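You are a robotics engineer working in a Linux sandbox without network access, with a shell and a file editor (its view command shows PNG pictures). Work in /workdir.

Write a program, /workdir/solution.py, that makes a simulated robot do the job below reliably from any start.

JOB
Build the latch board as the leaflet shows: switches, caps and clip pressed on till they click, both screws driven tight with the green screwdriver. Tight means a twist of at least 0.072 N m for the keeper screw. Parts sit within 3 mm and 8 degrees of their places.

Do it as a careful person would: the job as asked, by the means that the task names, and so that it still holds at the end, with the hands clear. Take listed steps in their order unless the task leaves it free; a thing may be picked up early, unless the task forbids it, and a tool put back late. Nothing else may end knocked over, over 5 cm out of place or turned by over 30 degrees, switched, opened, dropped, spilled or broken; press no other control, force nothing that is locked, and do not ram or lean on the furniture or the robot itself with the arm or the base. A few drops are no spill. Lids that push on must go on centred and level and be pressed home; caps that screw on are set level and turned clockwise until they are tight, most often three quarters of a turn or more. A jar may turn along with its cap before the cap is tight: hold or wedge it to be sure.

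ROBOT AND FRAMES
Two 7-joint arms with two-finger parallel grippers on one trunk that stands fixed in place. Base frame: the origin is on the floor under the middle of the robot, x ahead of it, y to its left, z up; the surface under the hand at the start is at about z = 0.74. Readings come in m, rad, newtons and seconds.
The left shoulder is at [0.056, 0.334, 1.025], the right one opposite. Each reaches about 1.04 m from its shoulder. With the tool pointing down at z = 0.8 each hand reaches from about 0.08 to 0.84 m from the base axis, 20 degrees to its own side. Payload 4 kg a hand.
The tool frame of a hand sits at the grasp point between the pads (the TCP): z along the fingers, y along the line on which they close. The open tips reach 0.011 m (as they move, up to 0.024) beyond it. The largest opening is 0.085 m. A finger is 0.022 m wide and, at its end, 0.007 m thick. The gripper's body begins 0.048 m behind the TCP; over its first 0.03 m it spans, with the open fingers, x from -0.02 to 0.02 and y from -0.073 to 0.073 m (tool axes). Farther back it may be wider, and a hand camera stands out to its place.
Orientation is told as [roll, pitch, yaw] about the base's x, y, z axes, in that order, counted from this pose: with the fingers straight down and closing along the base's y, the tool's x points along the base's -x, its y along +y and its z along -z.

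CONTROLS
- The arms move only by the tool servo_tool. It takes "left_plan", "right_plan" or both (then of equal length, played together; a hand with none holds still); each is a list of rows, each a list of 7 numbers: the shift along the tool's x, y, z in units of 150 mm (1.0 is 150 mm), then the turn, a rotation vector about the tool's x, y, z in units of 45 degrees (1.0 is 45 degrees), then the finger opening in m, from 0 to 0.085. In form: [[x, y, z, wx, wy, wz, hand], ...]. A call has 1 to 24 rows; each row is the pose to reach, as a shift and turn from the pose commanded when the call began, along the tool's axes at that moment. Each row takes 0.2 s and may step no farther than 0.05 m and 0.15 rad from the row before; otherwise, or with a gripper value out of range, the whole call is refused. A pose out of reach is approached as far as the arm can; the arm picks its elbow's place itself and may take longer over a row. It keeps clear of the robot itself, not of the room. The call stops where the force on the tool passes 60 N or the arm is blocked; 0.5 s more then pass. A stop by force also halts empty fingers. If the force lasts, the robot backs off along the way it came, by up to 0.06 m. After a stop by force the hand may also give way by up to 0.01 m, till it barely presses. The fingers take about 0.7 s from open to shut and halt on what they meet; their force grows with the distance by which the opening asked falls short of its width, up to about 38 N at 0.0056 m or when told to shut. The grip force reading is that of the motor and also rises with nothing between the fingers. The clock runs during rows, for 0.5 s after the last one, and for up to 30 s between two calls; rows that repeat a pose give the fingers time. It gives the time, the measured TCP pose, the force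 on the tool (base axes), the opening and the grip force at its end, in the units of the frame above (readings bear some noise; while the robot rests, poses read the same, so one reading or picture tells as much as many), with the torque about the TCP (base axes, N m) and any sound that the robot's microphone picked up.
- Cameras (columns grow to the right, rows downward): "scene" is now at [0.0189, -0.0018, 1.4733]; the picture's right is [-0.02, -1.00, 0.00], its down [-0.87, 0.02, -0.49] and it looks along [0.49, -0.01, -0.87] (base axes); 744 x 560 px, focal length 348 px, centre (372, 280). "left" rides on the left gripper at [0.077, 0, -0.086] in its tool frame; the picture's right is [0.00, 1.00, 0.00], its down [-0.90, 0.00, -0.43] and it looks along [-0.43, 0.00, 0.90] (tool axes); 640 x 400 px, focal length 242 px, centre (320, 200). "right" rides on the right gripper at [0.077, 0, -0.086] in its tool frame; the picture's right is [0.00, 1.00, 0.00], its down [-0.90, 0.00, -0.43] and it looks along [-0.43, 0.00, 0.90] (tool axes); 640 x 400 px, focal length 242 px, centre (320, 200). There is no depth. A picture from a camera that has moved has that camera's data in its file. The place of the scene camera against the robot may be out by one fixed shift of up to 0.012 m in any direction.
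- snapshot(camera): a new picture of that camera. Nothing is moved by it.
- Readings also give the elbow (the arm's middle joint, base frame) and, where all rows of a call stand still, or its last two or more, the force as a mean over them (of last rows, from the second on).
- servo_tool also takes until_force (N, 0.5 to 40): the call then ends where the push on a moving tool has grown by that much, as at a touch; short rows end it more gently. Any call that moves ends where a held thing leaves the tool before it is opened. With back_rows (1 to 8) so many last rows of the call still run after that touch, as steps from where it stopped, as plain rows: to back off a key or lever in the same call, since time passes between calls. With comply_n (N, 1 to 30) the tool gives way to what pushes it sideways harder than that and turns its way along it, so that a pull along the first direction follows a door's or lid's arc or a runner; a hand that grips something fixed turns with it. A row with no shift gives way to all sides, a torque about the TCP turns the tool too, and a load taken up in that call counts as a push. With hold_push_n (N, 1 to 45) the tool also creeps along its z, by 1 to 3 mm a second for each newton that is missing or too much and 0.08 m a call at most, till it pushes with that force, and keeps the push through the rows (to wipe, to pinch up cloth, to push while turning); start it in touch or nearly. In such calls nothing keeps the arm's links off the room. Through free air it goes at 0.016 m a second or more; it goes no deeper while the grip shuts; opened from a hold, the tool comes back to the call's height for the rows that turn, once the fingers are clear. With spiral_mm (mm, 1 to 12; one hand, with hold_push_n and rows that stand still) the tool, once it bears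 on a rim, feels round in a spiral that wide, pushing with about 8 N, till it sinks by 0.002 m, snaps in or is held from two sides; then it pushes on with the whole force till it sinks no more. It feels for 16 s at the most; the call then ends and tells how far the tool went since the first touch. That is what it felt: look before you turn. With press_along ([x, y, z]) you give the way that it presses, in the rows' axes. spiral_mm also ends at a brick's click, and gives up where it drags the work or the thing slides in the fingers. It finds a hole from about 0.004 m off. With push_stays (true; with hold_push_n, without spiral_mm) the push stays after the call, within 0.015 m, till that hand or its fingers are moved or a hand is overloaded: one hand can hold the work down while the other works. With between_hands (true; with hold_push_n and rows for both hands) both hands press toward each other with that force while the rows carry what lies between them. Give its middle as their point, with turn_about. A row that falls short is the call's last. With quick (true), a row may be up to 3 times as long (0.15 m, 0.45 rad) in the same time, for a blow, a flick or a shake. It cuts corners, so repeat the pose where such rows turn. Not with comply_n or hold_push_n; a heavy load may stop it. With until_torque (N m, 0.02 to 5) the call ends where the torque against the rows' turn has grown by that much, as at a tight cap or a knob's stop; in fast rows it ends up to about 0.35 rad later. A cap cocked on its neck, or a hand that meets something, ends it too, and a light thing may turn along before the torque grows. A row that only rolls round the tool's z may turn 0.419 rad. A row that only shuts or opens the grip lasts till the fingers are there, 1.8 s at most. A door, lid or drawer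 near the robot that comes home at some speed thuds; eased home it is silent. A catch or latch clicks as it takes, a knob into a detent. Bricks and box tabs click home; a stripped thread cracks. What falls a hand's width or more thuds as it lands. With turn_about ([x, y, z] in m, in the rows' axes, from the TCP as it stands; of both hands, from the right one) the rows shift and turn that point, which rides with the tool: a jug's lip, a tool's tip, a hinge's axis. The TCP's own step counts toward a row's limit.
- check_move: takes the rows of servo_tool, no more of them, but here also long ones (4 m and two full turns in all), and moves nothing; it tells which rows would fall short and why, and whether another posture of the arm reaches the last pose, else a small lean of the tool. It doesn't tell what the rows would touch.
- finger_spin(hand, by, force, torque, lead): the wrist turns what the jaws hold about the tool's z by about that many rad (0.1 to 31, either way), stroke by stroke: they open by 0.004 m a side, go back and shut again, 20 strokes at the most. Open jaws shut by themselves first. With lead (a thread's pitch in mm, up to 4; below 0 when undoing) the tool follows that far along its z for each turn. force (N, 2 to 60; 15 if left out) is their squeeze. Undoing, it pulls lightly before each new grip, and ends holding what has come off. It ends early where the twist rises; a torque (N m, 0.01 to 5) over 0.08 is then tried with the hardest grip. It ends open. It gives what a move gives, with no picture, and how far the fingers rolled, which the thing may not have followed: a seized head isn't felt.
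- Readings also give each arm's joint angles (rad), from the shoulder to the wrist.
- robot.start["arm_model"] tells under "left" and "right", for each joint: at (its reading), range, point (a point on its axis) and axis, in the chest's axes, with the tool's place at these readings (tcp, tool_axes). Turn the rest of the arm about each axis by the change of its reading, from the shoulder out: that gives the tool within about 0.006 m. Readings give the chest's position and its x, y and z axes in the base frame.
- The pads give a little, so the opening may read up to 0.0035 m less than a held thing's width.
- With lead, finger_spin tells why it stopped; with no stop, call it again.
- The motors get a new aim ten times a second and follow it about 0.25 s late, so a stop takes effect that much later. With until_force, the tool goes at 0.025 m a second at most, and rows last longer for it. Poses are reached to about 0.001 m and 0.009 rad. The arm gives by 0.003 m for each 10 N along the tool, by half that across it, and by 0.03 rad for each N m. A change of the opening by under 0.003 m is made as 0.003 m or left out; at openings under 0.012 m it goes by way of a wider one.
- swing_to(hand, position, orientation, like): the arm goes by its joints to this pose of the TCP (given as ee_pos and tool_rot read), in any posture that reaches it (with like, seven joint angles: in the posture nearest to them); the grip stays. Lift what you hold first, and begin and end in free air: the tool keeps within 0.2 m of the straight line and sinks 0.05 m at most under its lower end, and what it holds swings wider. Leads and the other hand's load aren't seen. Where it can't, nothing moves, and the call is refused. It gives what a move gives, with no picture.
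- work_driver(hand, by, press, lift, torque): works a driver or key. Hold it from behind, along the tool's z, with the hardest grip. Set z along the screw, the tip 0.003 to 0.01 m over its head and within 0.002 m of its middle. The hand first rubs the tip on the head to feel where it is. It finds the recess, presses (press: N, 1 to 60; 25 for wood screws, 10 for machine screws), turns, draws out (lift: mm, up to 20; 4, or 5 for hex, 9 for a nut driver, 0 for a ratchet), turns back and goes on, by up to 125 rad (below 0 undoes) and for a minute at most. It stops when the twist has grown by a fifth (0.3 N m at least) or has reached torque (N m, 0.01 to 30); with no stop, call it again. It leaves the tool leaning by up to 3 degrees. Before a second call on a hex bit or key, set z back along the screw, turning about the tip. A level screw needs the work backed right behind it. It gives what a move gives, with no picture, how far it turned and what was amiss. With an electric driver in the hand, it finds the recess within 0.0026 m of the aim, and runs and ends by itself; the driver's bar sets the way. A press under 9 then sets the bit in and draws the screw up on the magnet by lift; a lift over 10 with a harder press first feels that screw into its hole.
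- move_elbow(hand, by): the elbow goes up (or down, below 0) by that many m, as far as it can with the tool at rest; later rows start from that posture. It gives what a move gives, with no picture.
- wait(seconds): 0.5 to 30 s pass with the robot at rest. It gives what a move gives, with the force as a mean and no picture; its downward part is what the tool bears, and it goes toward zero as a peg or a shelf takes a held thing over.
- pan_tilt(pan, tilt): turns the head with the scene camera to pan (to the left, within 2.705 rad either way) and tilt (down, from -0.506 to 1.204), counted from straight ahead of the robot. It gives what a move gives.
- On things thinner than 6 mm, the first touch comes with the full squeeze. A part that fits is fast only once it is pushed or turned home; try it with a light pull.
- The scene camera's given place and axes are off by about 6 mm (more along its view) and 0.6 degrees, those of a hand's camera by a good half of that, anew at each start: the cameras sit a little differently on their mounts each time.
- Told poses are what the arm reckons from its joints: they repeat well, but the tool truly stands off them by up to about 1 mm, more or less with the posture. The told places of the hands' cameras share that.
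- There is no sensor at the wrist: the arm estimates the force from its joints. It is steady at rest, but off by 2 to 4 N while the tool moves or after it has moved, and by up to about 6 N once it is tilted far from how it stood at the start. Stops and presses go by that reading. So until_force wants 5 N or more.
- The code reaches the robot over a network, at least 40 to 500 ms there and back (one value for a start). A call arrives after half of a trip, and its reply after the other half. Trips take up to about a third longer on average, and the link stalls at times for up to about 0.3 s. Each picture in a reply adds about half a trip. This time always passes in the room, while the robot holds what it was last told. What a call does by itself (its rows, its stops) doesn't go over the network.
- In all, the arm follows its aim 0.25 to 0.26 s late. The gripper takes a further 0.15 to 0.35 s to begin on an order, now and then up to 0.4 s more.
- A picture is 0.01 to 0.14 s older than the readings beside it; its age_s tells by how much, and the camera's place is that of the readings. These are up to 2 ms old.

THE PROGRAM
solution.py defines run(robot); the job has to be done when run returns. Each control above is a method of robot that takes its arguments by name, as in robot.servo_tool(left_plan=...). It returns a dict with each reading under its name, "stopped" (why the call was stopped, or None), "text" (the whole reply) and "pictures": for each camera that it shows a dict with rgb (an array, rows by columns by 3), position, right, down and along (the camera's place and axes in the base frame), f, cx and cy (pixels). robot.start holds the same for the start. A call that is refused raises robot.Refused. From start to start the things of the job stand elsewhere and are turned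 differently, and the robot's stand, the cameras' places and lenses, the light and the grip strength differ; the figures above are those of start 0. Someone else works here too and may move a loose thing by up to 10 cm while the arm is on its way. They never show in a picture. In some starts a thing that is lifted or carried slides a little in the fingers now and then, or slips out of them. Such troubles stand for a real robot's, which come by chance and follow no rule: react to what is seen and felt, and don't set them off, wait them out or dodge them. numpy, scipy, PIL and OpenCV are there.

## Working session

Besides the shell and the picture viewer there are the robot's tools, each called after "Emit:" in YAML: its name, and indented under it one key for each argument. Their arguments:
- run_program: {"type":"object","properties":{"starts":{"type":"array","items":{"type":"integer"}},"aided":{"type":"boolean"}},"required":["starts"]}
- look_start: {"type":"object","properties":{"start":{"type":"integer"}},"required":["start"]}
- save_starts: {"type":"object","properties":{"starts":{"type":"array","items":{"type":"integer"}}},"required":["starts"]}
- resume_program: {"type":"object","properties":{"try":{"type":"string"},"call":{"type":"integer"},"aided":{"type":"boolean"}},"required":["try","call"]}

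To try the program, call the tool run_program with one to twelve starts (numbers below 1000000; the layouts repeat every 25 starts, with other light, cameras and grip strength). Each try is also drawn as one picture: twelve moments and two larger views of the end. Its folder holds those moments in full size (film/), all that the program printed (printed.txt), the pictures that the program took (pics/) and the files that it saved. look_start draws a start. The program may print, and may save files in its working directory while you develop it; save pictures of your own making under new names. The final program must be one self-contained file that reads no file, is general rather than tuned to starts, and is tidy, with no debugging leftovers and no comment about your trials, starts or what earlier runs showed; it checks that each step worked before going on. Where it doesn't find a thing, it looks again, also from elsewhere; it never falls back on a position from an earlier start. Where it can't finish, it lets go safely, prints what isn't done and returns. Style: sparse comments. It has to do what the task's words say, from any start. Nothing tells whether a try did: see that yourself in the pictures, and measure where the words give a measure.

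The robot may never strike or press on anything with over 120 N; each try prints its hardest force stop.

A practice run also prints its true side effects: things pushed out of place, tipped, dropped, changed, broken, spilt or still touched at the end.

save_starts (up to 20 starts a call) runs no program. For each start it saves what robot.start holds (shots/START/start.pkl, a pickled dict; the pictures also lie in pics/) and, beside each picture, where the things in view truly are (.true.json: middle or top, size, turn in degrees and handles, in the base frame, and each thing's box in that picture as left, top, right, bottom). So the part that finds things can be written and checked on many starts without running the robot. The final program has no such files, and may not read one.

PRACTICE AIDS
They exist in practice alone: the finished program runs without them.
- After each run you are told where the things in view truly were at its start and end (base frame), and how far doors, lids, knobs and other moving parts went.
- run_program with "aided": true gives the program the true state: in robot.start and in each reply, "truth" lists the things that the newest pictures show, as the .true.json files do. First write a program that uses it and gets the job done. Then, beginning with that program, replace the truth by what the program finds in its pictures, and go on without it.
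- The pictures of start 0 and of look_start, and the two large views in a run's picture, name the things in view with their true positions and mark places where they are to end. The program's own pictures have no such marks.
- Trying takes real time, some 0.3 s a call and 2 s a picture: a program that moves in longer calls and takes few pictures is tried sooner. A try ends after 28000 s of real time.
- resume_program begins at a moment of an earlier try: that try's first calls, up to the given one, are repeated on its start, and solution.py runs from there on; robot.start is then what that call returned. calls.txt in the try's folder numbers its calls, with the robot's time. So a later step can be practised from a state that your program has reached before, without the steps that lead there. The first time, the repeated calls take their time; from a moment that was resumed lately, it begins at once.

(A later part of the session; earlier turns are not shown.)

```bash
cd /workdir; ls; ls runs | tail -20; cat dev/trace.py dev/ed.py dev/vw.py dev/lib.py dev/r5.py dev/r6.py /tmp/h7.py; cat src/30_models.py
```

```text
dev
log.txt
pics
runs
shots
solution.py
src
start0
035_start78
035_start81
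036_start12
036_start13
036_start14
036_start15
036_start16
036_start17
037_start15
038_start14
039_start13
040_start13
041_start18
041_start19
041_start20
041_start21
041_start22
041_start23
041_start24
041_start37


# ---- development tracing
import re, pickle, traceback, time as _time
np.set_printoptions(precision=1, suppress=True, linewidth=220)
_LOG = open('log.txt', 'w'); _N = [0, 0, 0.0]; _DEPTH = [0]; _JOINTS = []; _JOB = []
def log(*a):
    print(f"{_N[0]:4d} {_N[2]:6.0f} " + ' ' * _DEPTH[0], *a, file=_LOG, flush=True)
def fmt(x):
    if isinstance(x, Arm): return x.name[0].upper()
    if isinstance(x, Kind): return x.name
    if isinstance(x, Seat): return f"<{x.kind.name} {x.local[0,3]*1000:.0f},{x.local[1,3]*1000:.0f}>"
    if isinstance(x, Part): return f"<{x.kind.name} r{x.rest} {x.place[:2]*1000} yaw{np.arctan2(*(x.T@inv(x.kind.rests[x.rest][0]))[1::-1,0])/DEG:.0f} s{x.score:.2f}>"
    if isinstance(x, Transfer): return f"<T {fmt(x.arm)} w{x.grip.width*1000:.0f}/{x.opening*1000:.0f} lean{np.arccos(min(1,-x.tool[2,2]))/DEG:.0f} roll{x.roll/DEG:.0f} st{x.arm.strain(x.tool):.1f} ->{x.rest} g{apply(inv(x.G),x.grip.point)*1000}>"
    if isinstance(x, View): return f"pic{getattr(x,'n','?')}"
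    if isinstance(x, np.ndarray) and x.shape == (4, 4): return f"{x[:3,3]*1000}{rotvec(x)/DEG}"
    if isinstance(x, np.ndarray) and x.shape == (3,): return f"{x*1000}"
    if isinstance(x, np.ndarray): return '..'
    if isinstance(x, (float, np.floating)): return f"{x:.3g}"
    if isinstance(x, (tuple, list)): return '(' + ' '.join(fmt(k) for k in x[:4]) + ')'
    if isinstance(x, (Bench, Shape, Hands, dict)): return ''
    return str(x)[:60]
_call = Link.call
def _traced_call(self, control, **k):
    r = _call(self, control, **k); _N[0] += 1; _N[2] = r.get('time', _N[2])
    if control == 'snapshot': return r
    _JOINTS.append((_N[0], {a: r[a] for a in r if 'joint angles' in a or 'ee_pos' in a or 'tool_rot' in a}))
    hand = k.get('hand') or ('left' if 'left_plan' in k else 'right')
    s = [re.sub(r'; the commanded pose.*', '', l).replace('the force on the tool changed by as much as was asked', 'FORCE') for l in r['text'].split('\n') if not re.match(r'(left|right)[_ ]|chest|head pan|time|stops so far|hardest', l)]
    o = {a: b for a, b in k.items() if 'plan' not in a and a not in ('press_along', 'turn_about', 'like', 'orientation', 'position')}
    if s or o or _VERBOSE: log('.', hand[0], len(k.get(hand + '_plan', [])), o or '', np.array(r[hand + '_ee_pos']) * 1000, 'F', np.array(r[hand + '_wrist_force']), f"Mz{r[hand+'_moment'][2]:.2f} w{r[hand+'_opening']*1000:.1f}", ' | '.join(s)[:260])
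    return r
Link.call = _traced_call; _VERBOSE = False
_look = Arm.look
_VIEWS = []
def _traced_look(self):
    v = _look(self); v.n = _N[0]; _VIEWS.append(dict(n=v.n, arm=self.name, T=self.T, cam=v.T, w=self.opening, f=v.f, centre=v.centre, mat=self.mat, load=self.load and (self.load.kind.name, self.load.T), board=_JOB[0].bench.board, truth=self.link.readings.get('truth'), jpg=cv2.imencode('.png', v.rgb.astype('u1'))[1])); _true_hold(self); return v
Arm.look = _traced_look
def _wrap(owner, name, after=None, before=True):
    f = owner[name] if isinstance(owner, dict) else getattr(owner, name)
    def g(*a, **k):
        if before: log(name, *[fmt(x) for x in a])
        pre = after(a, None, None) if after else None
        _DEPTH[0] += 1
        try: r = f(*a, **k)
        except Exception as e:
            _DEPTH[0] -= 1; log('!!', name, type(e).__name__, e); raise
        _DEPTH[0] -= 1
        if after: log('=', name, after(a, r, pre or 0))
        elif r is not None or not before: log('=', name, fmt(r))
        return r
    if isinstance(owner, dict): owner[name] = g
    else: setattr(owner, name, g)
def _hold(a, r, pre):
    if pre is None: return [a[1].load.T]
    k = a[1].load.kind
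    return f"{fmt(a[2])} ok {r} d{(apply(a[1].load.T,k.middle)-apply(pre[0],k.middle))*1000} r{rotvec(a[1].load.T@inv(pre[0]))/DEG}"
def _board(a, r, pre):
    b = a[0].bench.board
    if pre is None: return [b]
    return f"{fmt(a[1])} found {fmt(r)} d{(apply(b@inv(pre[0]),a[2])-a[2])*1000} r{rotvec(b@inv(pre[0]))/DEG}"
for _n in 'install take pick lay_down insert press shove recover regroup survey inspect lose fetch_driver return_driver drive hand_over thread_bar report set_aside search withdraw finish bed fish retrieve dislodge align_bar seize settle_board drag_bar'.split():
    if hasattr(Job, _n): _wrap(Job, _n)
for _n in 'approach find touch riding sunk twirl'.split(): _wrap(Job, _n, before=False)
_wrap(globals(), 'plan', before=False)
def _drv(a, r, pre):
    if pre is None: return [a[1].load.T]
    return f"found {fmt(r)} tip {apply(a[1].load.T,TIP)*1000} d{(apply(a[1].load.T,TIP)-apply(pre[0],TIP))*1000} r{rotvec(a[1].load.T@inv(pre[0]))/DEG}"
_wrap(Job, 'measure_driver', _drv, False); _wrap(Job, 'true_up', _drv, False); _wrap(Job, 'line_up', lambda a, r, pre: [0] if pre is None else f'tip {apply(a[1].load.T,TIP)*1000} head {a[0].head(a[2])*1000}', False)
def _ver(a, r, pre):
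    if pre is None: return [0]
    P = a[0].bench.board @ a[2].local
    return f"{fmt(a[1])} " + ('NONE' if r is None else f"{(apply(r,a[2].kind.middle)-apply(P,a[2].kind.middle))*1000} r{rotvec(r@inv(P))/DEG}")
_wrap(Job, 'verify', _ver, False)
_NAMES = {'clip': 'wire clip', 'cap': 'push cap', 'spring': 'spring', 'screw': 'keeper screw', 'black switch': 'black micro', 'red switch': 'red micro', 'grey switch': 'grey micro'}
def _true_hold(arm):
    if not arm.load or not arm.link.readings.get('truth'): return
    p = apply(arm.T @ arm.load.T, arm.load.kind.middle); n = _NAMES.get(arm.load.kind.name, arm.load.kind.name)
    c = [t for t in arm.link.readings['truth'] if n in t['name'] and 'centre' in t and dist(t['centre'], p) < 0.03]
    if c:
        t = min(c, key=lambda t: dist(t['centre'], p)); log('  truth in hand', (t['centre'] - p) @ arm.T[:3, :3] * 1000, 'tilt', t.get('tilt'))
_wrap(Job, 'measure_hold', _hold, False); _wrap(Job, 'measure_board', _board, False)
_wrap(Job, 'find_bar', lambda a, r, pre: [0] if pre is None else f"{fmt(a[1])} {fmt(inv(a[0].bench.board @ BAR_SEAT) @ r[0])} {r[1]:.2f}", False)
_wrap(globals(), 'plan_pinch', before=False); _wrap(globals(), 'head_lean', before=False)
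_wrap(globals(), 'centre_bit', lambda a, r, pre: [0] if pre is None else f'{apply(a[1],TIP)*1000} -> {apply(r,TIP)*1000}', False)
_HULLS = []
def _hull(a, r, pre):
    if pre is None: return [0]
    b = a[0].bench
    _HULLS.append(dict(views=[v.n for v in a[0].views], kind=a[0].kind.name, place=a[1], within=a[2], known=a[0]._also, board=b.board, fixture=b.fixture, tape=b.tape, big=b.big, heights=b.heights, seated=len(b.seated), loose=[(p.kind.name, p.rest, p.T) for p in b.loose]))
    pickle.dump(_HULLS, open('hulls.pkl', 'wb'))
    return 'NONE' if r is None else f"{len(r)} mid {r.mean(0)*1000} size {np.ptp(r,axis=0)*1000} low {r[:,2].min()*1000:.1f}"
_wrap(Stray, 'hull', _hull, False)
_sinit = Stray.__init__
def _traced_sinit(self, bench, kind, views, also=()): self._also = list(also); _sinit(self, bench, kind, views, also)
Stray.__init__ = _traced_sinit
def _spose(a, r, pre):
    if pre is None: return [0]
    k = a[0].kind; m = apply(r, k.middle); n = _NAMES.get(k.name, k.name)
    tr = [t for t in _JOB[0].link.readings.get('truth') or [] if n in t['name'] and 'centre' in t and dist(t['centre'], m) < 0.06]
    return f"{m*1000} tilt {np.arccos(np.clip(r[2,2],-1,1))/DEG:.0f} " + ' '.join(f"err {(m-t['centre'])*1000} true tilt {t.get('tilt')}" for t in tr)
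_wrap(Stray, 'pose', _spose, False)
_init = Job.__init__
def _traced_init(self, robot): _init(self, robot); _JOB.append(self)
Job.__init__ = _traced_init
_run = run
def run(robot):
    try: _run(robot)
    except Exception: log(traceback.format_exc()); print(traceback.format_exc()[-150:])
    finally: log('end'); pickle.dump(_JOINTS, open('joints.pkl', 'wb')); pickle.dump(_VIEWS, open('views.pkl', 'wb'))
def sub(p,a,b,n=1):
    p={'A':'40_arm','H':'70_hands','J':'80_job','D':'90_driver','S':'55_seeing','B':'60_bench','P':'65_plan','K':'50_kinds','M':'30_models','F':'20_fit'}.get(p,p)
    p=p if '/' in p else f'/workdir/src/{p}.py'
    s=open(p).read(); assert s.count(a)>=1,(p,a); open(p,'w').write(s.replace(a,b) if n==0 else s.replace(a,b,n))
import sys,pickle; sys.path.insert(0,'/workdir/dev')
import numpy as np, cv2, glob
from mont import mont
def views(run):
    d=glob.glob(f'/workdir/runs/{run}*')[0]
    return {v['n']:v for v in pickle.load(open(d+'/views.pkl','rb'))}
def rgb(v): return cv2.imdecode(v['jpg'],1)
def view(g,v,classify=True):
    pic=dict(rgb=rgb(v),f=v['f'],cx=v['centre'][0]+.5,cy=v['centre'][1]+.5,right=[1,0,0],down=[0,1,0],along=[0,0,1],position=[0,0,0])
    w=g['View'](pic,v['cam'])
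    for s in g['gripper'](v['w']).solids[4:]: w.paint(s,v['T'],w.blind)
    w.blind=cv2.dilate(w.blind,np.ones((3,3),np.uint8)); w.opening=v['w']; w.tool=v['T']
    return g['classify'](w,v['mat']) if classify else w
if __name__=='__main__':
    # vw.py out cols crop scale run:n ...
    ims=[]
    for a in sys.argv[5:]:
        r,ns=a.split(':'); V=views(r)
        for n in ns.split(','):
            n=int(n); k=max(m for m in V if m<=n); ims.append(rgb(V[k]))
    crop=eval(sys.argv[3])
    mont(ims,sys.argv[1],int(sys.argv[2]),crop=crop,scale=float(sys.argv[4]))
import glob, sys, pickle
sys.path.insert(0,'/workdir/dev')
from mont import mont
def load(g, upto='99'):
    for f in sorted(glob.glob('/workdir/src/[0-9]*.py')):
        if f.split('/')[-1][:2]<=upto: exec(compile(open(f).read(),f,'exec'),g)

def _run(robot):
    t = robot.start['time']; job = Job(robot)
    xy, h = ((693.6, -80.5), [0.0054, 0.0299, 0.038, -0.0019, -2.8815, -0.001]) if 1200 < t < 1400 else ((643.6, -78.9), [0.0091, 0.0306, 0.0382, -0.0003, -2.7954, -0.0002])
    for arm in job.arms: arm.rise(0.03)
    job.bench.seated = [(s.kind.shape, s.local) for s in job.seats]
    def find_board(views, bulky):
        b = job.bench; b.board = at(*xy, 750, -90); b.fixture = b.board @ inv(BED); job.measure_board(views, b.board[:3, 3])
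    job.bench.find_board = find_board
    job.survey()
    job.seats[-3].arm, job.seats[-3].hand = job.arms[1], pose(h[:3], rot(h[3:]))
    if t < 1000:
        job.insist(job.mark_driver)
        for s in job.seats[-2:]: job.insist(job.drive, s)
        job.insist(job.return_driver)
    job.insist(job.settle_board, tries=2)
    job.finish()

def _run(robot):
    job = Job(robot); arm = job.arms[1]; arm.grip = 0.0
    def push(force, k, rows=8):
        d = -EZ + k * unit((arm.shoulder - arm.T[:3, 3]) * [1, 1, 0]); s = job.link.snaps
        arm.play([arm.T] * rows, hold_push_n=force, press_along=[float(c) for c in unit(d) @ arm.T[:3, :3]])
        print(force, k, np.round(arm.T[:3, 3] * 1000, 1), arm.reading('wrist_force'), arm.reading('moment'), job.link.snaps - s)
        return job.link.snaps - s
    for f in (16, 20, 24, 28, 32, 36, 40, 45):
        if push(f, 0.28): break
    arm.rise(MM); job.let_go(arm, 0.035)
import sys; sys.path.insert(0,'dev')
from lib import *; load(globals())
from vw import *
ims=[]
run=sys.argv[1]; V=views(run)
for n in map(int,sys.argv[2].split(',')):
    v=V[max(k for k in V if k<=n)]; w=view(globals(),v,False); Pv=v['board']@at(*eval(sys.argv[3]))
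    R=int(sys.argv[4]) if len(sys.argv)>4 else 66
    S=400/(2*R);c=w.pixels(Pv[:3,3]); im=cv2.getRectSubPix(rgb(v),(2*R,2*R),tuple(map(float,c)))
    im=cv2.resize(im,None,fx=S,fy=S,interpolation=cv2.INTER_CUBIC); cv2.putText(im,str(v['n']),(2,14),0,0.5,(255,0,0),1); ims.append(im)
mont(ims,'/tmp/a.png',4)


# ---------------------------------------------------------------- the things of the job

def at(x, y, z=0, yaw=0):
    return pose(np.array([x, y, z]) * MM, rot(EZ * yaw * DEG))


def hole(x, y, r, z):
    return level(oval(x, y, r, 16), z), EZ


def band(x, r):
    loop = np.c_[np.full(24, x), oval(0, 0, r)]
    return [(np.array([a, b]), unit((a + b) * [0, 1, 1])) for a, b in zip(loop, np.roll(loop, -1, 0))]


def board_shape():
    solids = [prism(rect(-104, 104, -46, 50, 4), -4, 0), box(69, 75, -3, 3, 0, 5)]
    marks = []
    for x in (-58, 0, 58):
        solids += [prism(oval(x + s * 11.1, 30 - s * 5.15, 1.25, 16), 0, 6.6) for s in (-1, 1)]
        marks += [(level(rect(x - 16.5 - w, x + 16.5 + w, 19.5 - w, 40.5 + w, 1.5 + w), 0.01), EZ) for w in (-0.7, 0.7)]
    for x in (-94, 94):
        solids.append(prism(oval(x, 30, 6.85), 0, 11))
        marks.append(hole(x, 30, 2.74, 11))
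    solids += [prism(oval(x, y, 3), 0, 15) for x, y in POSTS]
    solids += [prism(oval(x, y, 1.4, 16), 0, 4.5) for x in (-53, 7) for y in (-5.8, 5.8)]
    solids += [box(69.2, 98.8, y, y + 3.1, 0, 4) for y in (-38.5, -24.6)]
    solids += [box(x, x + 3.1, -35.4, -24.6, 0, 4) for x in (69.2, 95.7)]
    shape = Shape(solids, marks)
    return shape.only((shape.points[:, 1] < 45 * MM) & (shape.points[:, 2] > -MM))


def bar_shape(beyond=-1):
    shape = Shape([prism(rect(-101, 101, -6.2, 6.2, 2.5), 0, 8)], [hole(x, 0, 2.65, 8) for x in (-94, 94)], 0.5 if beyond > 0 else 1)
    return shape.only(np.abs(shape.points[:, 0]) * (1.01 - np.abs(shape.along[:, 0]) ** 8) > beyond * MM)


def slide_shape():
    solids = [prism(rect(-66, 66, -8, 8, 2), 0, 9)]
    for x in (-58.6, 51.7):
        barb = np.array([(3.3, -26), (11.3, -19.8), (11.3, -18.3), (3.3, -18.3)]) + [x, 0]
        solids += [box(x - 3.3, x + 3.3, -26, -8, 0, 9), prism(barb, 0, 9)]
    return Shape(solids, [(level(rect(x - 4.1, x + 4.1, -3.3, 3.3), 9), EZ) for x in (-45, 35)])


POSTS = [(-36, 0), (24, 0), (-45, -30), (35, -30)]
BAR_SEAT, BED = at(0, 30, 11), at(0, -1.9)
BOARD = board_shape()
FIXTURE = Shape([box(-129, 129, -61, 61, -10, -4)] + [prism(oval(x, 0, 4.5, 12), -4, -1, False) for x in (-122.5, 122.5)] + [
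    box(*sorted((a * 90, a * 119)), *sorted((b * 35, b * 61)), -4, 3) for a in (-1, 1) for b in (-1, 1)], gap=3)
SWITCH = Shape([prism(rect(-14.6, 14.6, -8.6, 8.6, 1.5), 0, 10), box(-8.9, -6, -11.05, -8.6, 3.5, 6.5),
                box(14.6, 22.5, -4.4, -3.6, 2.8, 7.4), box(14.6, 22.5, 3.6, 4.4, 2.8, 7.4)],
               [hole(-11.1, 5.15, 1.4, 10), hole(11.1, -5.15, 1.4, 10)], 0.5)
LEVER = Shape([prism(oval(0, 0, 8, 32), 0, 8.8), box(-33, 0, -3.5, 3.5, 0, 8.8), box(-33, -26, 3.5, 16, 0, 8.8)],
              [hole(0, 0, 3.35, 8.8)], 0.5)
SLIDE = slide_shape()
CAP = Shape([lathe([(0, 7), (8.8, 7), (10, 5.8)], n=32)], gap=0.5)
CLIP = Shape([box(-7, 7, -7, 7, 0, 9), box(-7, 7, 3.8, 7, 9, 18), box(-7, 7, -7, -3.8, 9, 18)], gap=0.5)
SPRING = Shape([lathe([(-11, 4.9), (11, 4.9)]).moved(turn(EY, np.pi / 2))], gap=0.5)
BAR, BAR_ENDS = bar_shape(), bar_shape(20)
SCREW = Shape([lathe([(-16, 1.9), (0, 1.9)], n=16), lathe([(0, 4), (3.2, 4), (4.2, 3)])], gap=0.4)
HEAD = Shape(SCREW.solids[1:], gap=0.4)
DRIVER = Shape([lathe(profile).moved(turn(EY, np.pi / 2)) for profile in (
    [(-95.5, 4), (-92, 10.1), (-87, 14.6), (-80, 16.2), (-42, 16), (-28, 14.6), (-16, 12.2)],
    [(-16, 12.2), (0, 12.8), (6, 11.6), (9, 5.5)], [(9, 2.8), (103, 2.8), (108, 0.9)])],
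    band(-79, 16.3) + band(-18, 12.7) + band(92, 2.9))


# ---------------------------------------------------------------- the gripper (tool axes)

DOWN = np.diag([-1.0, 1.0, -1.0])
CAMERA = pose([0.0766, 0, -0.0861], rot(-0.4445 * EY) @ rot(np.pi / 2 * EZ))
WIDE = 0.085
PAD = 0.011


def tip_depth(opening):
    """How far the fingertips reach beyond the TCP."""
    return np.sqrt(0.0575 ** 2 - (opening / 2 - 0.0057) ** 2) - 0.033


@functools.lru_cache(None)
def gripper_shape(mm):
    y, z = mm / 2 + 0.14, tip_depth(mm * MM) / MM
    solids = [lathe([(-350, 46), (-143, 46)], n=12), lathe([(-143, 38), (-72, 38)], n=12),
              box(0, 78, -48, 48, -180, -143), box(55, 100, -23, 23, -120, -74), box(-20, 20, -32, 32, -72, -47)]
    for s in (-1, 1):
        for rings in ([(z - 37.5, 11, y, y + 6.5), (z, 11, y, y + 6.5)],
                      [(z - 38, 8, y + 5, y + 19), (z - 12, 7.5, y + 5, y + 14), (z - 3, 6, y + 5, y + 8)],
                      [(-72, 20, 5, y + 12), (z - 50, 19.5, y + 3, y + 19), (z - 38, 15, y + 5, y + 15)],
                      [(-74, 14, 30, 62 + y / 5), (z - 46, 13.5, y + 18, y + 35)]):
            solids.append(Solid([level(rect(-x, x, *sorted((s * a, s * b))), h) for h, x, a, b in rings]))
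    return Shape(solids, gap=3)


def gripper(opening):
    return gripper_shape(int(round(np.clip(opening, 0, WIDE) / MM)))


@functools.lru_cache(None)
def gripper_skin(mm):
    """Close points on the fingers' ends, and sparse ones on the rest."""
    solids = gripper_shape(mm).solids
    ends = np.vstack([s.skin(2 * MM) for s in solids[5:7] + solids[9:11]])
    cut = tip_depth(mm * MM) - 0.022
    rest = np.vstack([s.skin(0.008) for s in solids])
    return ends[ends[:, 2] > cut], rest[rest[:, 2] <= cut]


def pad_lines(opening):
    """The edges of the pads that the hand's camera sees."""
    y, z = opening / MM / 2 + 0.14, tip_depth(opening) / MM
    lines = [((8, 0, 0), (-8, 0, 0)), ((-11, 0, -5), (-11, 0, -36.5)), ((11, 0.6, -3.67), (11, 5.8, -3.67)),
             ((11, 6.42, -4), (11, 6.42, -12)), ((11, 1.4, -4), (11, 1.4, -36.5)), ((11, 2, -37.5), (11, 4.5, -37.5)),
             ((-11, 0.3, -37.5), (-11, 1.5, -37.5))]
    return Lines([(np.array(line) + [0, y, z]) * [1, s, 1] for line in lines for s in (-1, 1)])


def fit_mount(shots):
    """The camera's pose on the hand and the share of edges found, from (view, pad lines) pairs in the tool's frame."""
    views, shapes = (list(k) for k in zip(*shots))
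    eye, across = CAMERA[:3, 3], CAMERA[:3, :3]
    starts = [pose(across @ step * 4 * MM) for step in itertools.product(range(-2, 3), range(-2, 3), np.arange(-3, 4, 1.5))]
    rough = [fit(shapes, T, views, slack(3, 0.01), reaches=(6, 6, 4, 3, 2, 1.5), about=eye) for T in starts]
    T, found = fit(shapes, max(rough, key=lambda r: r[1])[0], views, slack(3, 0.15), reaches=(2, 1.5, 1.5), about=eye)
    return inv(T) @ CAMERA, found
```

```bash
cd /workdir; cat src/55_seeing.py src/20_fit.py
```

```text
# ---------------------------------------------------------------- telling the parts in a picture

BARE, OWN, ALIKE, HIDDEN = range(4)
ON_TABLE = slack([3, 3, 0.01], [0.01, 0.01, 5])


def log_colours(view):
    logs = np.log(cv2.GaussianBlur(view.rgb, (0, 0), 0.7) + 3)
    return logs[..., ::2] - logs[..., 1:2], logs.mean(2)


def mat_colour(view, guess=(-0.13, -0.19), radii=(0.2, 0.12, 0.06)):
    colour = log_colours(view)[0][::4, ::4][view.blind[::4, ::4] == 0]
    for radius in radii:
        near = np.linalg.norm(colour - guess, axis=1) < radius
        guess = np.median(colour[near], 0) if near.sum() > 200 else guess
    return guess


def table_end(view, side):
    """How far to this side the mat shows in the head's picture. A wall may stand there."""
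    x, y = np.meshgrid(np.arange(0.35, 0.95, 0.01), np.arange(0, 0.85, 0.005))
    uv = view.pixels(np.dstack([x, side * y, np.full(x.shape, TABLE)])).astype(np.float32)
    colour = cv2.remap(log_colours(view)[0], uv[..., 0], uv[..., 1], cv2.INTER_NEAREST)
    mat = np.linalg.norm(colour - np.median(colour[(x < 0.55) & (y < 0.35)], 0), axis=2) < 0.1
    return float(y[(mat & view.shows(uv)).mean(1) > 0.25].max(initial=0.6))


def grown(mask, by=1):
    return cv2.dilate(mask.astype(np.uint8), np.ones((2 * by + 1,) * 2, np.uint8)) > 0


def tinted(view, names):
    return np.isin(view.tint, [list(TINTS).index(name) for name in names.split()])


def classify(view, mat):
    """Gives the view, for each pixel, `tint` (an index into TINTS), `shade` (log brightness over the mat's),
    `taken` (not the mat), `pale` (a trace of grey), `lime` (green in full light), `green` and `dark`."""
    colour, bright = log_colours(view)
    colour = colour - mat_colour(view, mat, (0.06, 0.05)).astype(np.float32)
    bare = ((np.linalg.norm(colour, axis=2) < 0.07) & (view.blind == 0)).astype(np.float32)
    small = [cv2.GaussianBlur(cv2.resize(k, None, fx=0.125, fy=0.125, interpolation=cv2.INTER_AREA), (0, 0), 2.5)
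             for k in (bright * bare, bare)]
    usual = float(np.sum(bright * bare) / max(bare.sum(), 1))
    view.shade = bright - cv2.resize((small[0] + 0.01 * usual) / (small[1] + 0.01), bright.shape[::-1])
    view.tint = np.argmin([np.sum((colour - np.float32(t)) ** 2, 2) for t in TINTS.values()], 0).astype(np.uint8)
    rough = cv2.morphologyEx(bright, cv2.MORPH_GRADIENT, np.ones((3, 3), np.uint8))
    coloured = grown(view.tint > 1, 2)
    view.tint[(view.tint == 0) & ((view.shade < -0.7) | (view.shade > 0.3) | (rough > 0.36))] = 1
    view.taken = (view.tint > 0) & (view.blind == 0)
    view.tint[(view.tint == 1) & coloured] = 0
    view.pale = (colour @ unit(TINTS["plain"]) > 0.055) & ~coloured
    view.lime = (colour @ unit(TINTS["green"]) > 0.06) & (view.shade > 0.12)
    view.green = (colour @ unit(TINTS["green"]) > 0.15) & (colour[..., 0] < -0.05)
    view.dark = (colour.min(2) > -0.05) & (view.shade < 0)
    return view


def region(view, kind):
    """The pixels that have this kind's colours, with small gaps closed."""
    mask = tinted(view, kind.tint)
    if kind is CAM_LEVER:
        mask |= grown(mask) & tinted(view, "wood")
    if kind in SHINY:
        mask |= view.pale & grown(mask, 3)
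    if kind is WIRE_CLIP:
        mask |= view.lime & grown(mask, 20)
    size = max(int(0.0035 * view.f / (view.eye[2] - TABLE)) | 1, 3) if kind in SHINY else 3
    return closed(mask & (view.blind == 0), size)


def closed(mask, size):
    brush = cv2.getStructuringElement(cv2.MORPH_ELLIPSE, (size, size))
    return ndimage.binary_fill_holes(cv2.morphologyEx(mask.astype(np.uint8), cv2.MORPH_CLOSE, brush))


def odd_pixels(view, floor):
    """The pixels that differ from the plain surface that most of this mask shows."""
    colour, bright = log_colours(view)
    rough = cv2.morphologyEx(bright, cv2.MORPH_GRADIENT, np.ones((3, 3), np.uint8))
    off = np.linalg.norm(colour - np.median(colour[floor], 0), axis=2)
    return (np.hypot(off / 0.1, (bright - np.median(bright[floor])) / 0.55) > 1) | (rough > 0.3)


def overlap(view, shape, T, crop, corner):
    """How well a silhouette matches the blob in a crop with this top left corner, and the silhouette's middle."""
    canvas = np.zeros(crop.shape, np.uint8)
    uv = np.rint((np.clip(view.pixels(apply(T, shape.corners)), -4000, 4000) - corner) * 16).astype(np.int32)
    for solid in np.split(uv, shape.ends):
        cv2.fillConvexPoly(canvas, cv2.convexHull(solid), 1, cv2.LINE_8, 4)
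    m, n = cv2.moments(canvas), np.bincount(crop[canvas > 0], minlength=4)
    share = (n[OWN] + n[ALIKE]) / (n[BARE] + n[ALIKE] + 0.3 * n[HIDDEN] + np.count_nonzero(crop == OWN))
    return share, np.array([m["m10"], m["m01"]]) / max(m["m00"], 1) + corner


def brass_share(view, points):
    uv = view.pixels(points)[None].astype(np.float32)
    brass = grown(tinted(view, "orange wood yellow")).astype(np.float32)
    return float(cv2.remap(brass, uv[..., 0], uv[..., 1], cv2.INTER_NEAREST).mean())


class Part:
    """A loose part as it was seen: how it lies, and how well that fits the picture."""

    def __init__(self, kind, rest, T, score):
        self.kind, self.rest, self.T, self.score = kind, rest, T, score

    @property
    def place(self):
        return apply(self.T, self.kind.middle)

    @property
    def propped(self):
        """Whether it lies on something other than the table."""
        return np.abs(self.T[2] - self.kind.lying(self.rest, 0, 0, 0)[2]) @ [0.1, 0.1, 0.1, 1] > MM


def lengthwise(view, kind, T, others=()):
    """Moves the bar along itself till its ends and holes match, which its long edges leave open."""
    if kind is not KEEPER_BAR:
        return T
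    fits = [fit(BAR_ENDS, T @ at(x, 0), [view], slack([2, 0.3, 0.05], 0.03), T[:3, :3], others, (3, 2, 1.5)) for x in range(-18, 19, 2)]
    P, found = max(fits, key=lambda f: f[1] * min(len(visible_edges(BAR_ENDS, f[0], view, others)) / 30, 1))
    return P if found > 0.35 else T


def faced(view, part):
    """Turns the reading of a cap or a switch over if the face toward the camera belies it.

    A cap has a dark hole underneath, and a switch has a white label on top.
    """
    kind, sight = part.kind, unit(apply(inv(part.T), view.eye))[2]
    if kind.shape not in (CAP, SWITCH) or abs(sight) < 0.3:
        return part

    def shades(spots):
        uv = view.pixels(apply(part.T, level(spots, 10 * (sight > 0)) * MM))
        return ndimage.map_coordinates(view.shade, uv.T[::-1], order=1, mode="nearest")
    if kind is PUSH_CAP:
        top = np.median(shades(oval(0, 0, 5))) - np.median(shades(oval(0, 0, 1.2))) < 0.3
    else:
        label = np.percentile(shades(np.mgrid[-8:8.1:0.5, -3:3.1:0.5].reshape(2, -1).T), [10, 90])
        top = np.ptp(label) > (0.16 if kind is GREY_SWITCH else 0.32)
    T = part.T @ at(0, 0, 10) @ UPSIDE_DOWN
    rests = [k for k, (rest, _) in enumerate(kind.rests) if rest[2, :3] @ T[2, :3] > 0.9]
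    if top == (sight > 0) or not rests:
        return part
    return Part(kind, rests[0], fit(kind.shape, T, [view], ON_TABLE, reaches=(4, 3, 2, 1.5))[0], part.score)


def match(view, kind, crop, corner, rests):
    """The pose in which a part of this kind explains a blob best."""
    pixels = np.argwhere(crop == OWN)[:, ::-1] + corner
    spot = view.ground(pixels.mean(0), TABLE + 0.005)
    spread_out = view.ground(pixels, spot[2]) - spot
    axis = np.linalg.svd(spread_out, full_matrices=False)[2][0]
    low, high = np.percentile(spread_out @ axis, [0.5, 99.5])
    long = kind.radius > 0.05
    slides = (0, low + kind.radius, high - kind.radius) if long and high - low < 1.9 * kind.radius else (0,)

    def centred(rest, yaw, slide=0):
        T = kind.lying(rest, *spot[:2], yaw)
        T = shifted(T, spot + slide * axis - view.ground(overlap(view, kind.shape, T, crop, corner)[1], spot[2]))
        return overlap(view, kind.shape, T, crop, corner)[0], rest, yaw, T
    tried = []
    for rest, slide in itertools.product(rests, slides):
        yaws = np.arange(0, max(kind.rests[rest][1], 1e-3), np.pi if long else 12 * DEG) + np.arctan2(axis[1], axis[0])
        row = [centred(rest, yaw, slide) for yaw in yaws]
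        tried += [r for k, r in enumerate(row) if len(row) < 3 or r[0] >= max(row[k - 1][0], row[(k + 1) % len(row)][0])]
    tried.sort(key=lambda r: -r[0])
    best, shade = None, np.median(view.shade[pixels[:, 1], pixels[:, 0]])
    for share, rest, yaw, T in (r for r in tried[:5] if r[0] > max(0.4, tried[0][0] - 0.15)):
        if kind in SHINY:
            share, _, _, T = max((centred(rest, yaw + a * DEG) for a in range(-8, 9, 2)), key=lambda r: r[0])
            score = share + (0.15 if kind is RETURN_SPRING else 0.08)
        else:
            T, found = fit(kind.shape, T, [view], ON_TABLE, reaches=(4, 3, 2, 1.5))
            score = 0.6 * overlap(view, kind.shape, T, crop, corner)[0] + 0.6 * found
        if kind.shape is SWITCH:
            score += 0.2 * brass_share(view, apply(T, TERMINALS)) - 0.1
        if kind in (BLACK_SWITCH, GREY_SWITCH):
            score -= np.clip((shade + 0.3) * (1 if kind is BLACK_SWITCH else -1), 0, 0.3)
        score -= 0.05 * (rest >= kind.usual)
        if best is None or score > best.score:
            best = Part(kind, rest, T, score)
    return faced(view, best) if best and len(rests) > 1 else best


def sightings(view, kind, hidden, near=None, within=1.0, any_rest=False):
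    """The blobs in a view that look like a part of this kind, the best first."""
    hidden = np.pad(hidden[2:-2, 2:-2] | (view.blind[2:-2, 2:-2] > 0), 2, constant_values=True)
    labels, _ = ndimage.label(region(view, kind) & ~hidden, np.ones((3, 3)))
    coded = np.pad(np.where(hidden, HIDDEN, ALIKE * (labels > 0)).astype(np.uint8), 400, constant_values=HIDDEN)
    found = []
    for label, (rows, columns) in enumerate(ndimage.find_objects(labels), 1):
        pixels = np.argwhere(labels[rows, columns] == label)[:, ::-1] + [columns.start, rows.start]
        spot = view.ground(pixels.mean(0), TABLE + 0.005)
        if len(pixels) < 12 or near is not None and dist(spot[:2], near[:2]) > within or dist(spot, view.eye) > 0.5:
            continue
        span = cv2.minEnclosingCircle(view.ground(pixels, spot[2])[:, :2].astype(np.float32) / MM)[1] * MM
        cut = not all(view.shows(pixels + d).all() for d in ((0, 2), (0, -2), (2, 0), (-2, 0)))
        if cut and kind.radius < 0.05 or not 0.5 * kind.radius < span < 1.2 * kind.radius + 0.003:
            continue
        uv = view.pixels(apply(kind.lying(0, *spot[:2], 0), kind.shape.corners))
        margin = int(min(0.6 * np.ptp(uv, axis=0).max() + 3, 400))
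        corner, end = pixels.min(0) - margin, pixels.max(0) + margin
        crop = coded[corner[1] + 400:end[1] + 401, corner[0] + 400:end[0] + 401].copy()
        crop[tuple((pixels - corner).T[::-1])] = OWN
        seen = match(view, kind, crop, corner, range(len(kind.rests) if any_rest else kind.usual))
        found += [seen] if seen else []
    return sorted(found, key=lambda s: -s.score)


def driver_sightings(view, hidden):
    """The screwdriver, told by its two green ends with the dark grip between them. It may lie on other things."""
    green = ndimage.binary_opening(view.green & ~hidden & (view.blind == 0))
    labels, count = ndimage.label(grown(green, 2))
    blobs = sorted((np.argwhere(green & (labels == k + 1))[:, ::-1] for k in range(count)), key=len)[-6:]
    found = []
    for ends in itertools.permutations([blob.mean(0) for blob in blobs], 2):
        back, front = view.ground(ends, TABLE + 0.022)
        u, v = np.rint(np.linspace(*ends, 20)[4:-4]).astype(int).T
        if 0.06 < dist(back, front) < 0.125 and view.dark[v, u].mean() > 0.6:
            for lift in (0, 0.012, 0.027):
                back, front = view.ground(ends, TABLE + 0.02 + lift)
                T = SCREWDRIVER.lying(0, 0, 0, np.arctan2(*(front - back)[1::-1]))
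                T = shifted(T, np.r_[((back + front) / 2 - apply(T, -45 * MM * EX))[:2], lift])
                part = track(view, Part(SCREWDRIVER, 0, T, 0))
                part.score -= 0.05 * (lift > 0)
                found.append(part)
    return sorted(found, key=lambda s: -s.score)[:1]


def track(view, part):
    """Finds a part by its edges alone, if it lies about as it was last seen."""
    starts = [shifted(part.T, np.array([x, y, 0]) * MM) for x, y in oval(0, 0, 3, 5)]
    freedom, axes = ON_TABLE, np.eye(3)
    if part.kind is SCREWDRIVER:
        starts += [shifted(part.T, unit(part.T[:3, 0] * [1, 1, 0]) * x * MM) for x in (-12, -7, 7, 12)]
        if part.propped:
            freedom, axes = slack(3, [0.01, 3, 5]), part.T[:3, :3]
    T, found = max((fit(part.kind.shape, T, [view], freedom, axes, reaches=(6, 4, 3, 2, 1.5)) for T in starts),
                   key=lambda f: f[1])
    return Part(part.kind, part.rest, T, 0.6 * (found + colour_share(view, part.kind, T)))


def colour_share(view, kind, T):
    """How much of a part in this pose would show in its own colours."""
    if kind is not SCREWDRIVER:
        body = (view.cover(kind.shape, T) > 0) & (view.blind == 0)
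        return np.count_nonzero(region(view, kind)[body]) / (body.sum() + 20)
    eye, hits = unit(apply(inv(T), view.eye) * [0, 1, 1]), []
    for x0, x1, r, mask in ((-89, -83, 13, view.green), (-72, -24, 15, view.dark), (-13, 3, 12, view.green)):
        uv = view.pixels(apply(T, np.array([x * EX + r * rot(EX * a) @ eye for x in np.linspace(x0, x1, 4) for a in (-0.7, 0, 0.7)]) * MM))
        hits += list(mask[tuple(np.rint(uv[view.shows(uv)]).astype(int).T[::-1])])
    return sum(hits) / (len(hits) + 1)


def looks_like(view, kind, T):
    """Whether what shows at this pose on the board has the part's colour, its shade or its glitter."""
    cover = view.cover(kind.shape, T) > 0
    body, ring = (mask & (view.blind == 0) for mask in (~grown(~cover, 2), grown(cover, 8) & ~cover))
    if not body.any():
        return False
    if kind in SHINY:
        return np.median(np.linalg.norm(np.dstack(view.slopes)[body], axis=1) / (view.rgb[body].mean(1) + 10)) > 0.14
    dark = np.median(view.shade[body]) < np.percentile(view.shade[ring], 75) - 0.17
    return dark if kind.tint == "plain" else region(view, kind)[body].mean() > 0.4 or dark and kind is WIRE_CLIP


# ---------------------------------------------------------------- pictures and model fitting

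class View:
    """A picture with its camera's pose. `blind` masks the pixels that the robot covers."""

    def __init__(self, picture, T=None):
        axes = np.array([picture[k] for k in ("right", "down", "along")], float).T
        self.T = pose(picture["position"], Rotation.from_matrix(axes).as_matrix()) if T is None else T
        self.f, self.centre = picture["f"], np.array([picture["cx"], picture["cy"]]) - 0.5
        self.rgb = np.asarray(picture["rgb"], np.float32)[..., :3]
        self.blind = np.zeros(self.rgb.shape[:2], np.uint8)
        smooth = cv2.GaussianBlur(self.rgb, (0, 0), 0.6)
        self.slopes = [cv2.Sobel(smooth, -1, *d, ksize=3, scale=1 / 8) for d in ((1, 0), (0, 1))]
        self.grain = max(float(np.median(np.linalg.norm(self.slopes[0], axis=2))), 0.3)

    @property
    def eye(self):
        return self.T[:3, 3]

    def seen_from(self, frame):
        self.T = inv(frame) @ self.T
        return self

    def pixels(self, points):
        local = apply(inv(self.T), points)
        return local[..., :2] / np.maximum(local[..., 2:], 0.005) * self.f + self.centre

    def ground(self, uv, z):
        uv = np.asarray(uv, float)
        rays = np.concatenate([(uv - self.centre) / self.f, np.ones_like(uv[..., :1])], -1) @ self.T[:3, :3].T
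        return self.eye + rays * (z - self.eye[2]) / np.minimum(rays[..., 2:], -1e-3)

    def shows(self, uv):
        h, w = self.blind.shape
        u, v = np.rint(np.clip(uv[..., 0], 0, w - 1)).astype(int), np.rint(np.clip(uv[..., 1], 0, h - 1)).astype(int)
        return (u > 1) & (u < w - 2) & (v > 1) & (v < h - 2) & (self.blind[v, u] == 0)

    def paint(self, solid, T, canvas):
        uv = np.clip(self.pixels(apply(T, solid.corners)), -4000, 4000)
        cv2.fillConvexPoly(canvas, cv2.convexHull(np.rint(uv * 16).astype(np.int32)), 1, cv2.LINE_8, 4)

    def cover(self, shape, T):
        """The shape's silhouette."""
        canvas = np.zeros(self.blind.shape, np.uint8)
        for solid in shape.solids:
            self.paint(solid, T, canvas)
        return canvas

    def edge_near(self, uv, normal, reach):
        """How far along each normal the nearest clear edge lies, and how clear it is (0 to 1)."""
        steps = np.arange(-reach - 0.5, reach + 0.75, 0.5)
        at = (uv[:, None] + steps[:, None] * normal[:, None]).astype(np.float32)
        gx, gy = (cv2.remap(s, at[..., 0], at[..., 1], cv2.INTER_LINEAR) for s in self.slopes)
        nx, ny = normal[:, 0, None, None], normal[:, 1, None, None]
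        across, aslant = np.linalg.norm(gx * nx + gy * ny, axis=2), np.linalg.norm(gx * ny - gy * nx, axis=2)
        left, mid, right = across[:, :-2], across[:, 1:-1], across[:, 2:]
        clear = np.clip(mid - aslant[:, 1:-1] - 1.5 * self.grain, 0, None)
        clear = clear / (clear + 4 * self.grain) * ((mid >= left) & (mid > right))
        k = np.arange(len(uv)), np.argmax(clear * np.exp(-0.5 * (steps[1:-1] / reach) ** 2), 1)
        fine = 0.25 * (right[k] - left[k]) / np.maximum(2 * mid[k] - left[k] - right[k], 1e-6)
        return steps[1:-1][k[1]] + np.clip(fine, -0.5, 0.5), clear[k]


def visible_edges(shape, T, view, others=()):
    index = shape.outline(apply(inv(T), view.eye))
    points = apply(T, shape.points[index])
    keep = view.shows(view.pixels(points))
    for other, where in others:
        if keep.any():
            keep[keep] = ~other.hides(apply(inv(where), view.eye), apply(inv(where), points[keep]))
    return index[keep]


def edge_terms(shape, T, view, index, reach):
    """Misfit (px) and weight of each edge point, and how a shift of the point changes the misfit."""
    points = apply(T, shape.points[index])
    uv = view.pixels(points)
    way = view.pixels(points + 0.1 * MM * shape.along[index] @ T[:3, :3].T) - uv
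    normal = unit(way[:, ::-1] * [1, -1])
    offset, clear = view.edge_near(uv, normal, reach)
    depth = (points - view.eye) @ view.T[:3, 2]
    pull = np.c_[normal * view.f, -np.sum(normal * (uv - view.centre), 1)] / depth[:, None] @ view.T[:3, :3].T
    return points, offset, clear, pull, np.minimum(np.linalg.norm(way, axis=1) * 10, 2)


def fit(shape, T, views, slack, axes=np.eye(3), others=(), reaches=(6, 4, 3, 2, 1.5, 1.5), about=None):
    """Moves a shape (or one shape for each view) till its edges lie on those in the views.

    slack: how far it may go along (m) and turn about (rad) the given axes. Returns the pose and the
    share of its edges that were found.
    """
    start, state, found = T, np.zeros(6), 0.0
    shapes = shape if isinstance(shape, list) else [shape] * len(views)
    about = apply(T, shapes[0].corners.mean(0)) if about is None else about
    for k, reach in enumerate(reaches):
        if k % 2 == 0:
            shown = [visible_edges(s, T, view, others) for s, view in zip(shapes, views)]
        terms = [edge_terms(s, T, view, index, reach) for s, view, index in zip(shapes, views, shown) if len(index)]
        if not terms:
            return start, 0.0
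        points, offset, clear, pull, length = (np.concatenate(t) for t in zip(*terms))
        J = np.c_[pull @ axes, np.cross(points - about, pull) @ axes] * slack
        step = np.zeros(6)
        for _ in range(4):
            weight = clear * length / (1 + ((offset - J @ step) / (0.3 * reach)) ** 2) ** 2
            step = np.linalg.solve((J.T * weight) @ J + np.eye(6), (J.T * weight) @ offset - state)
        state += step
        shift, spin = axes @ (state * slack)[:3], axes @ (state * slack)[3:]
        T = pose(about + shift, rot(spin)) @ pose(-about) @ start
        found = float(np.average(clear * np.exp(-0.5 * ((offset - J @ step) / 0.7) ** 2), weights=length))
    return T, found


def slack(shift, turn_deg):
    return np.r_[np.broadcast_to(shift, 3) * MM, np.broadcast_to(turn_deg, 3) * DEG]


def fit_from(steps, shape, T, views, slack, axes, sight, others=()):
    """A fit from this pose, unless one from a step (mm) aside is clearly better and lies off the line of sight."""
    first, *rest = [fit(shape, shifted(T, axes @ step * MM), views, slack, axes, others, (4, 3, 2, 2, 1.5))
                    for step in np.vstack([[0, 0, 0], steps])]
    return max([first] + [(P, found) for P, found in rest if found > first[1] + 0.05
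                          and np.linalg.norm(np.cross((P - first[0])[:3, 3], sight)) > MM], key=lambda f: f[1])
```

```bash
cd /workdir/runs; ls 041_start19; cat 041_start19/printed.txt | head -40; tail -60 041_start19/log.txt | cut -c1-220; for d in 041_*; do echo $d $(wc -l < $d/calls.txt) $(tail -1 $d/calls.txt | cut -c1-60) $(stat -c %y $d/log.txt | cut -c12-19); done
```

```text
calls.txt
film
film.png
joints.pkl
log.txt
pics
printed.txt
solution.py
views.pkl
trouble: the screwdriver slipped out
 636   1367   = line_up tip [ -1.7   0.2 158.6] head [ 724.2 -173.6  777.8]
 639   1373   . r 9 {'until_force': 5} [ 717.3 -174.7  925.5] F [-1.5  0.6  2.9] Mz-0.08 w28.9 stopped in row 8 (right hand): FORCE
 639   1373   = sunk 0.0107
 640   1377    . r 24 {'hold_push_n': 10, 'until_torque': 0.3} [ 718.5 -174.   925.5] F [0.3 0.8 2.2] Mz-0.16 w28.9 stopped in row 13 (right hand): the torque grew by the amount asked
 640   1377   = twirl True
 641   1379    . r 11 {'hold_push_n': 10, 'until_torque': 0.22} [ 719.2 -173.7  925.4] F [0.5 1.  1.5] Mz-0.18 w28.9 stopped in row 5 (right hand): the torque grew by the amount asked
 641   1379   = twirl True
 642   1380    . r 11 {'hold_push_n': 10, 'until_torque': 0.22} [ 719.  -173.6  925.4] F [ 0.6 -0.7  2.6] Mz-0.20 w28.9 stopped in row 4 (right hand): the torque grew by the amount asked
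 642   1380   = twirl True
 642   1380   = sunk 0.0109
 642   1380   withdraw  R <screw 94,30>
 646   1388  = drive 
 646   1388  return_driver 
 646   1388   hand_over  R
 652   1400    = measure_driver found None tip [ -0.7   0.5 154.7] d[ 1.   0.3 -3.9] r[-0.2 -0.   0. ]
 653   1406    . l 20 {'until_force': 10} [501.1  -6.6 870.3] F [1.2 2.1 2.5] Mz-0.16 w54.8 
 653   1406    seize  L 1
 655   1409    = seize [0. 0. 0.][0. 0. 0.]
 659   1413    = measure_driver found None tip [114.7  -0.2   0.5] d[ 0.  -0.4 -2.6] r[-0.   1.2 -0.2]
 659   1413   set_aside  L
 659   1413    lay_down  L [461.9  33.  752.9][0. 4. 0.] 0 0.02
 663   1426     . l 6 {'until_force': 6} [456.1  32.8 765.2] F [0.7 0.5 0.8] Mz0.04 w26.7 stopped in row 6 (left hand): FORCE
 666   1430    lose  <screwdriver r0 [468.1  33. ] yaw0 s1.00>
 666   1430     search  screwdriver [468.1  33.  752.5] (0.26 0.2 0.26)
 666   1430      inspect  [468.1  33.  752.5] 0.26 ()
 668   1434      = inspect pic668
 668   1434     = search True
 668   1434   = find (<screwdriver r0 [467.   31.1] yaw0 s0.87>)
 668   1434   lose  <screwdriver r0 [467.   31.1] yaw0 s0.87>
 668   1434    search  screwdriver [467.   31.1 752.5] (0.26 0.2 0.26)
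 668   1434     inspect  [467.   31.1 752.5] 0.26 ()
 670   1436     = inspect pic670
 670   1436    = search True
 670   1436   = find (<screwdriver r0 [467.3  32.3] yaw1 s0.86>)
 670   1436   take  screwdriver ([ 452.7 -244.2  752.9][ -3.8   2.7 107.6])
 670   1436    = find (<screwdriver r0 [467.3  32.3] yaw1 s0.86>)
 670   1436    = plan <T R w25/37 lean9 roll0 st0.0 ->-1 g[ 0.   0.  13.2]>
 674   1448    = approach <screwdriver r0 [467.8  31.9] yaw1 s0.85>
 674   1448    pick  <screwdriver r0 [467.8  31.9] yaw1 s0.85> <T R w25/37 lean9 roll0 st0.0 ->-1 g[ 0.   0.  13.2]>
 676   1453     . r 6 {'until_force': 6} [457.6  31.5 764.2] F [ 0.7 -1.1  3.6] Mz-0.04 w36.7 stopped in row 5 (right hand): FORCE
 678   1456   = take <T R w25/37 lean9 roll0 st0.0 ->-1 g[ 0.   0.  13.2]>
 678   1456   lay_down  R [ 452.7 -244.2  752.9][ -3.8   2.7 107.6] 0
 680   1462    . r 6 {'until_force': 6} [ 453.9 -247.5  765.2] F [ 0.2 -1.7  0.9] Mz-0.16 w27.3 stopped in row 6 (right hand): FORCE
 683   1466   = find (<screwdriver r0 [ 450.8 -238.3] yaw108 s0.85>)
 683   1466   lose  <screwdriver r0 [ 450.8 -238.3] yaw108 s0.85>
 683   1466    search  screwdriver [ 450.8 -238.3  752.5] (0.26 0.2 0.26)
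 683   1466     inspect  [ 450.8 -238.3  752.5] 0.26 ()
 685   1470     = inspect pic685
 685   1470    = search True
 685   1470   = find (<screwdriver r0 [ 452.2 -237.8] yaw107 s0.95>)
 685   1470  settle_board 
 685   1470   inspect  [694.7 -80.2 750. ] 0.2
 687   1474   = inspect pic687
 687   1474   inspect  [694.7 -80.2 750. ] 0.2 (pic687)
 689   1478   = inspect pic689
 689   1478   = riding None
 689   1478   = measure_board (pic687 pic689) found 0.694 d[-1.1 -0.4  0.3] r[-0.  0. -0.]
 689   1478  = settle_board 0.694
 689   1478  finish 
 691   1485  end
041_start18 688 688 1674.8 s servo_tool 22:12:57
041_start19 691 691 1485.3 s servo_tool 22:19:22
041_start20 665 665 1442.1 s servo_tool 22:19:11
041_start21 1665 1665 5067.1 s servo_tool 23:02:34
041_start22 651 651 1385.0 s servo_tool 22:15:17
041_start23 605 605 1247.6 s servo_tool 22:13:38
041_start24 793 793 1636.4 s servo_tool 22:21:33
041_start37 637 637 1257.4 s servo_tool 22:15:14
```

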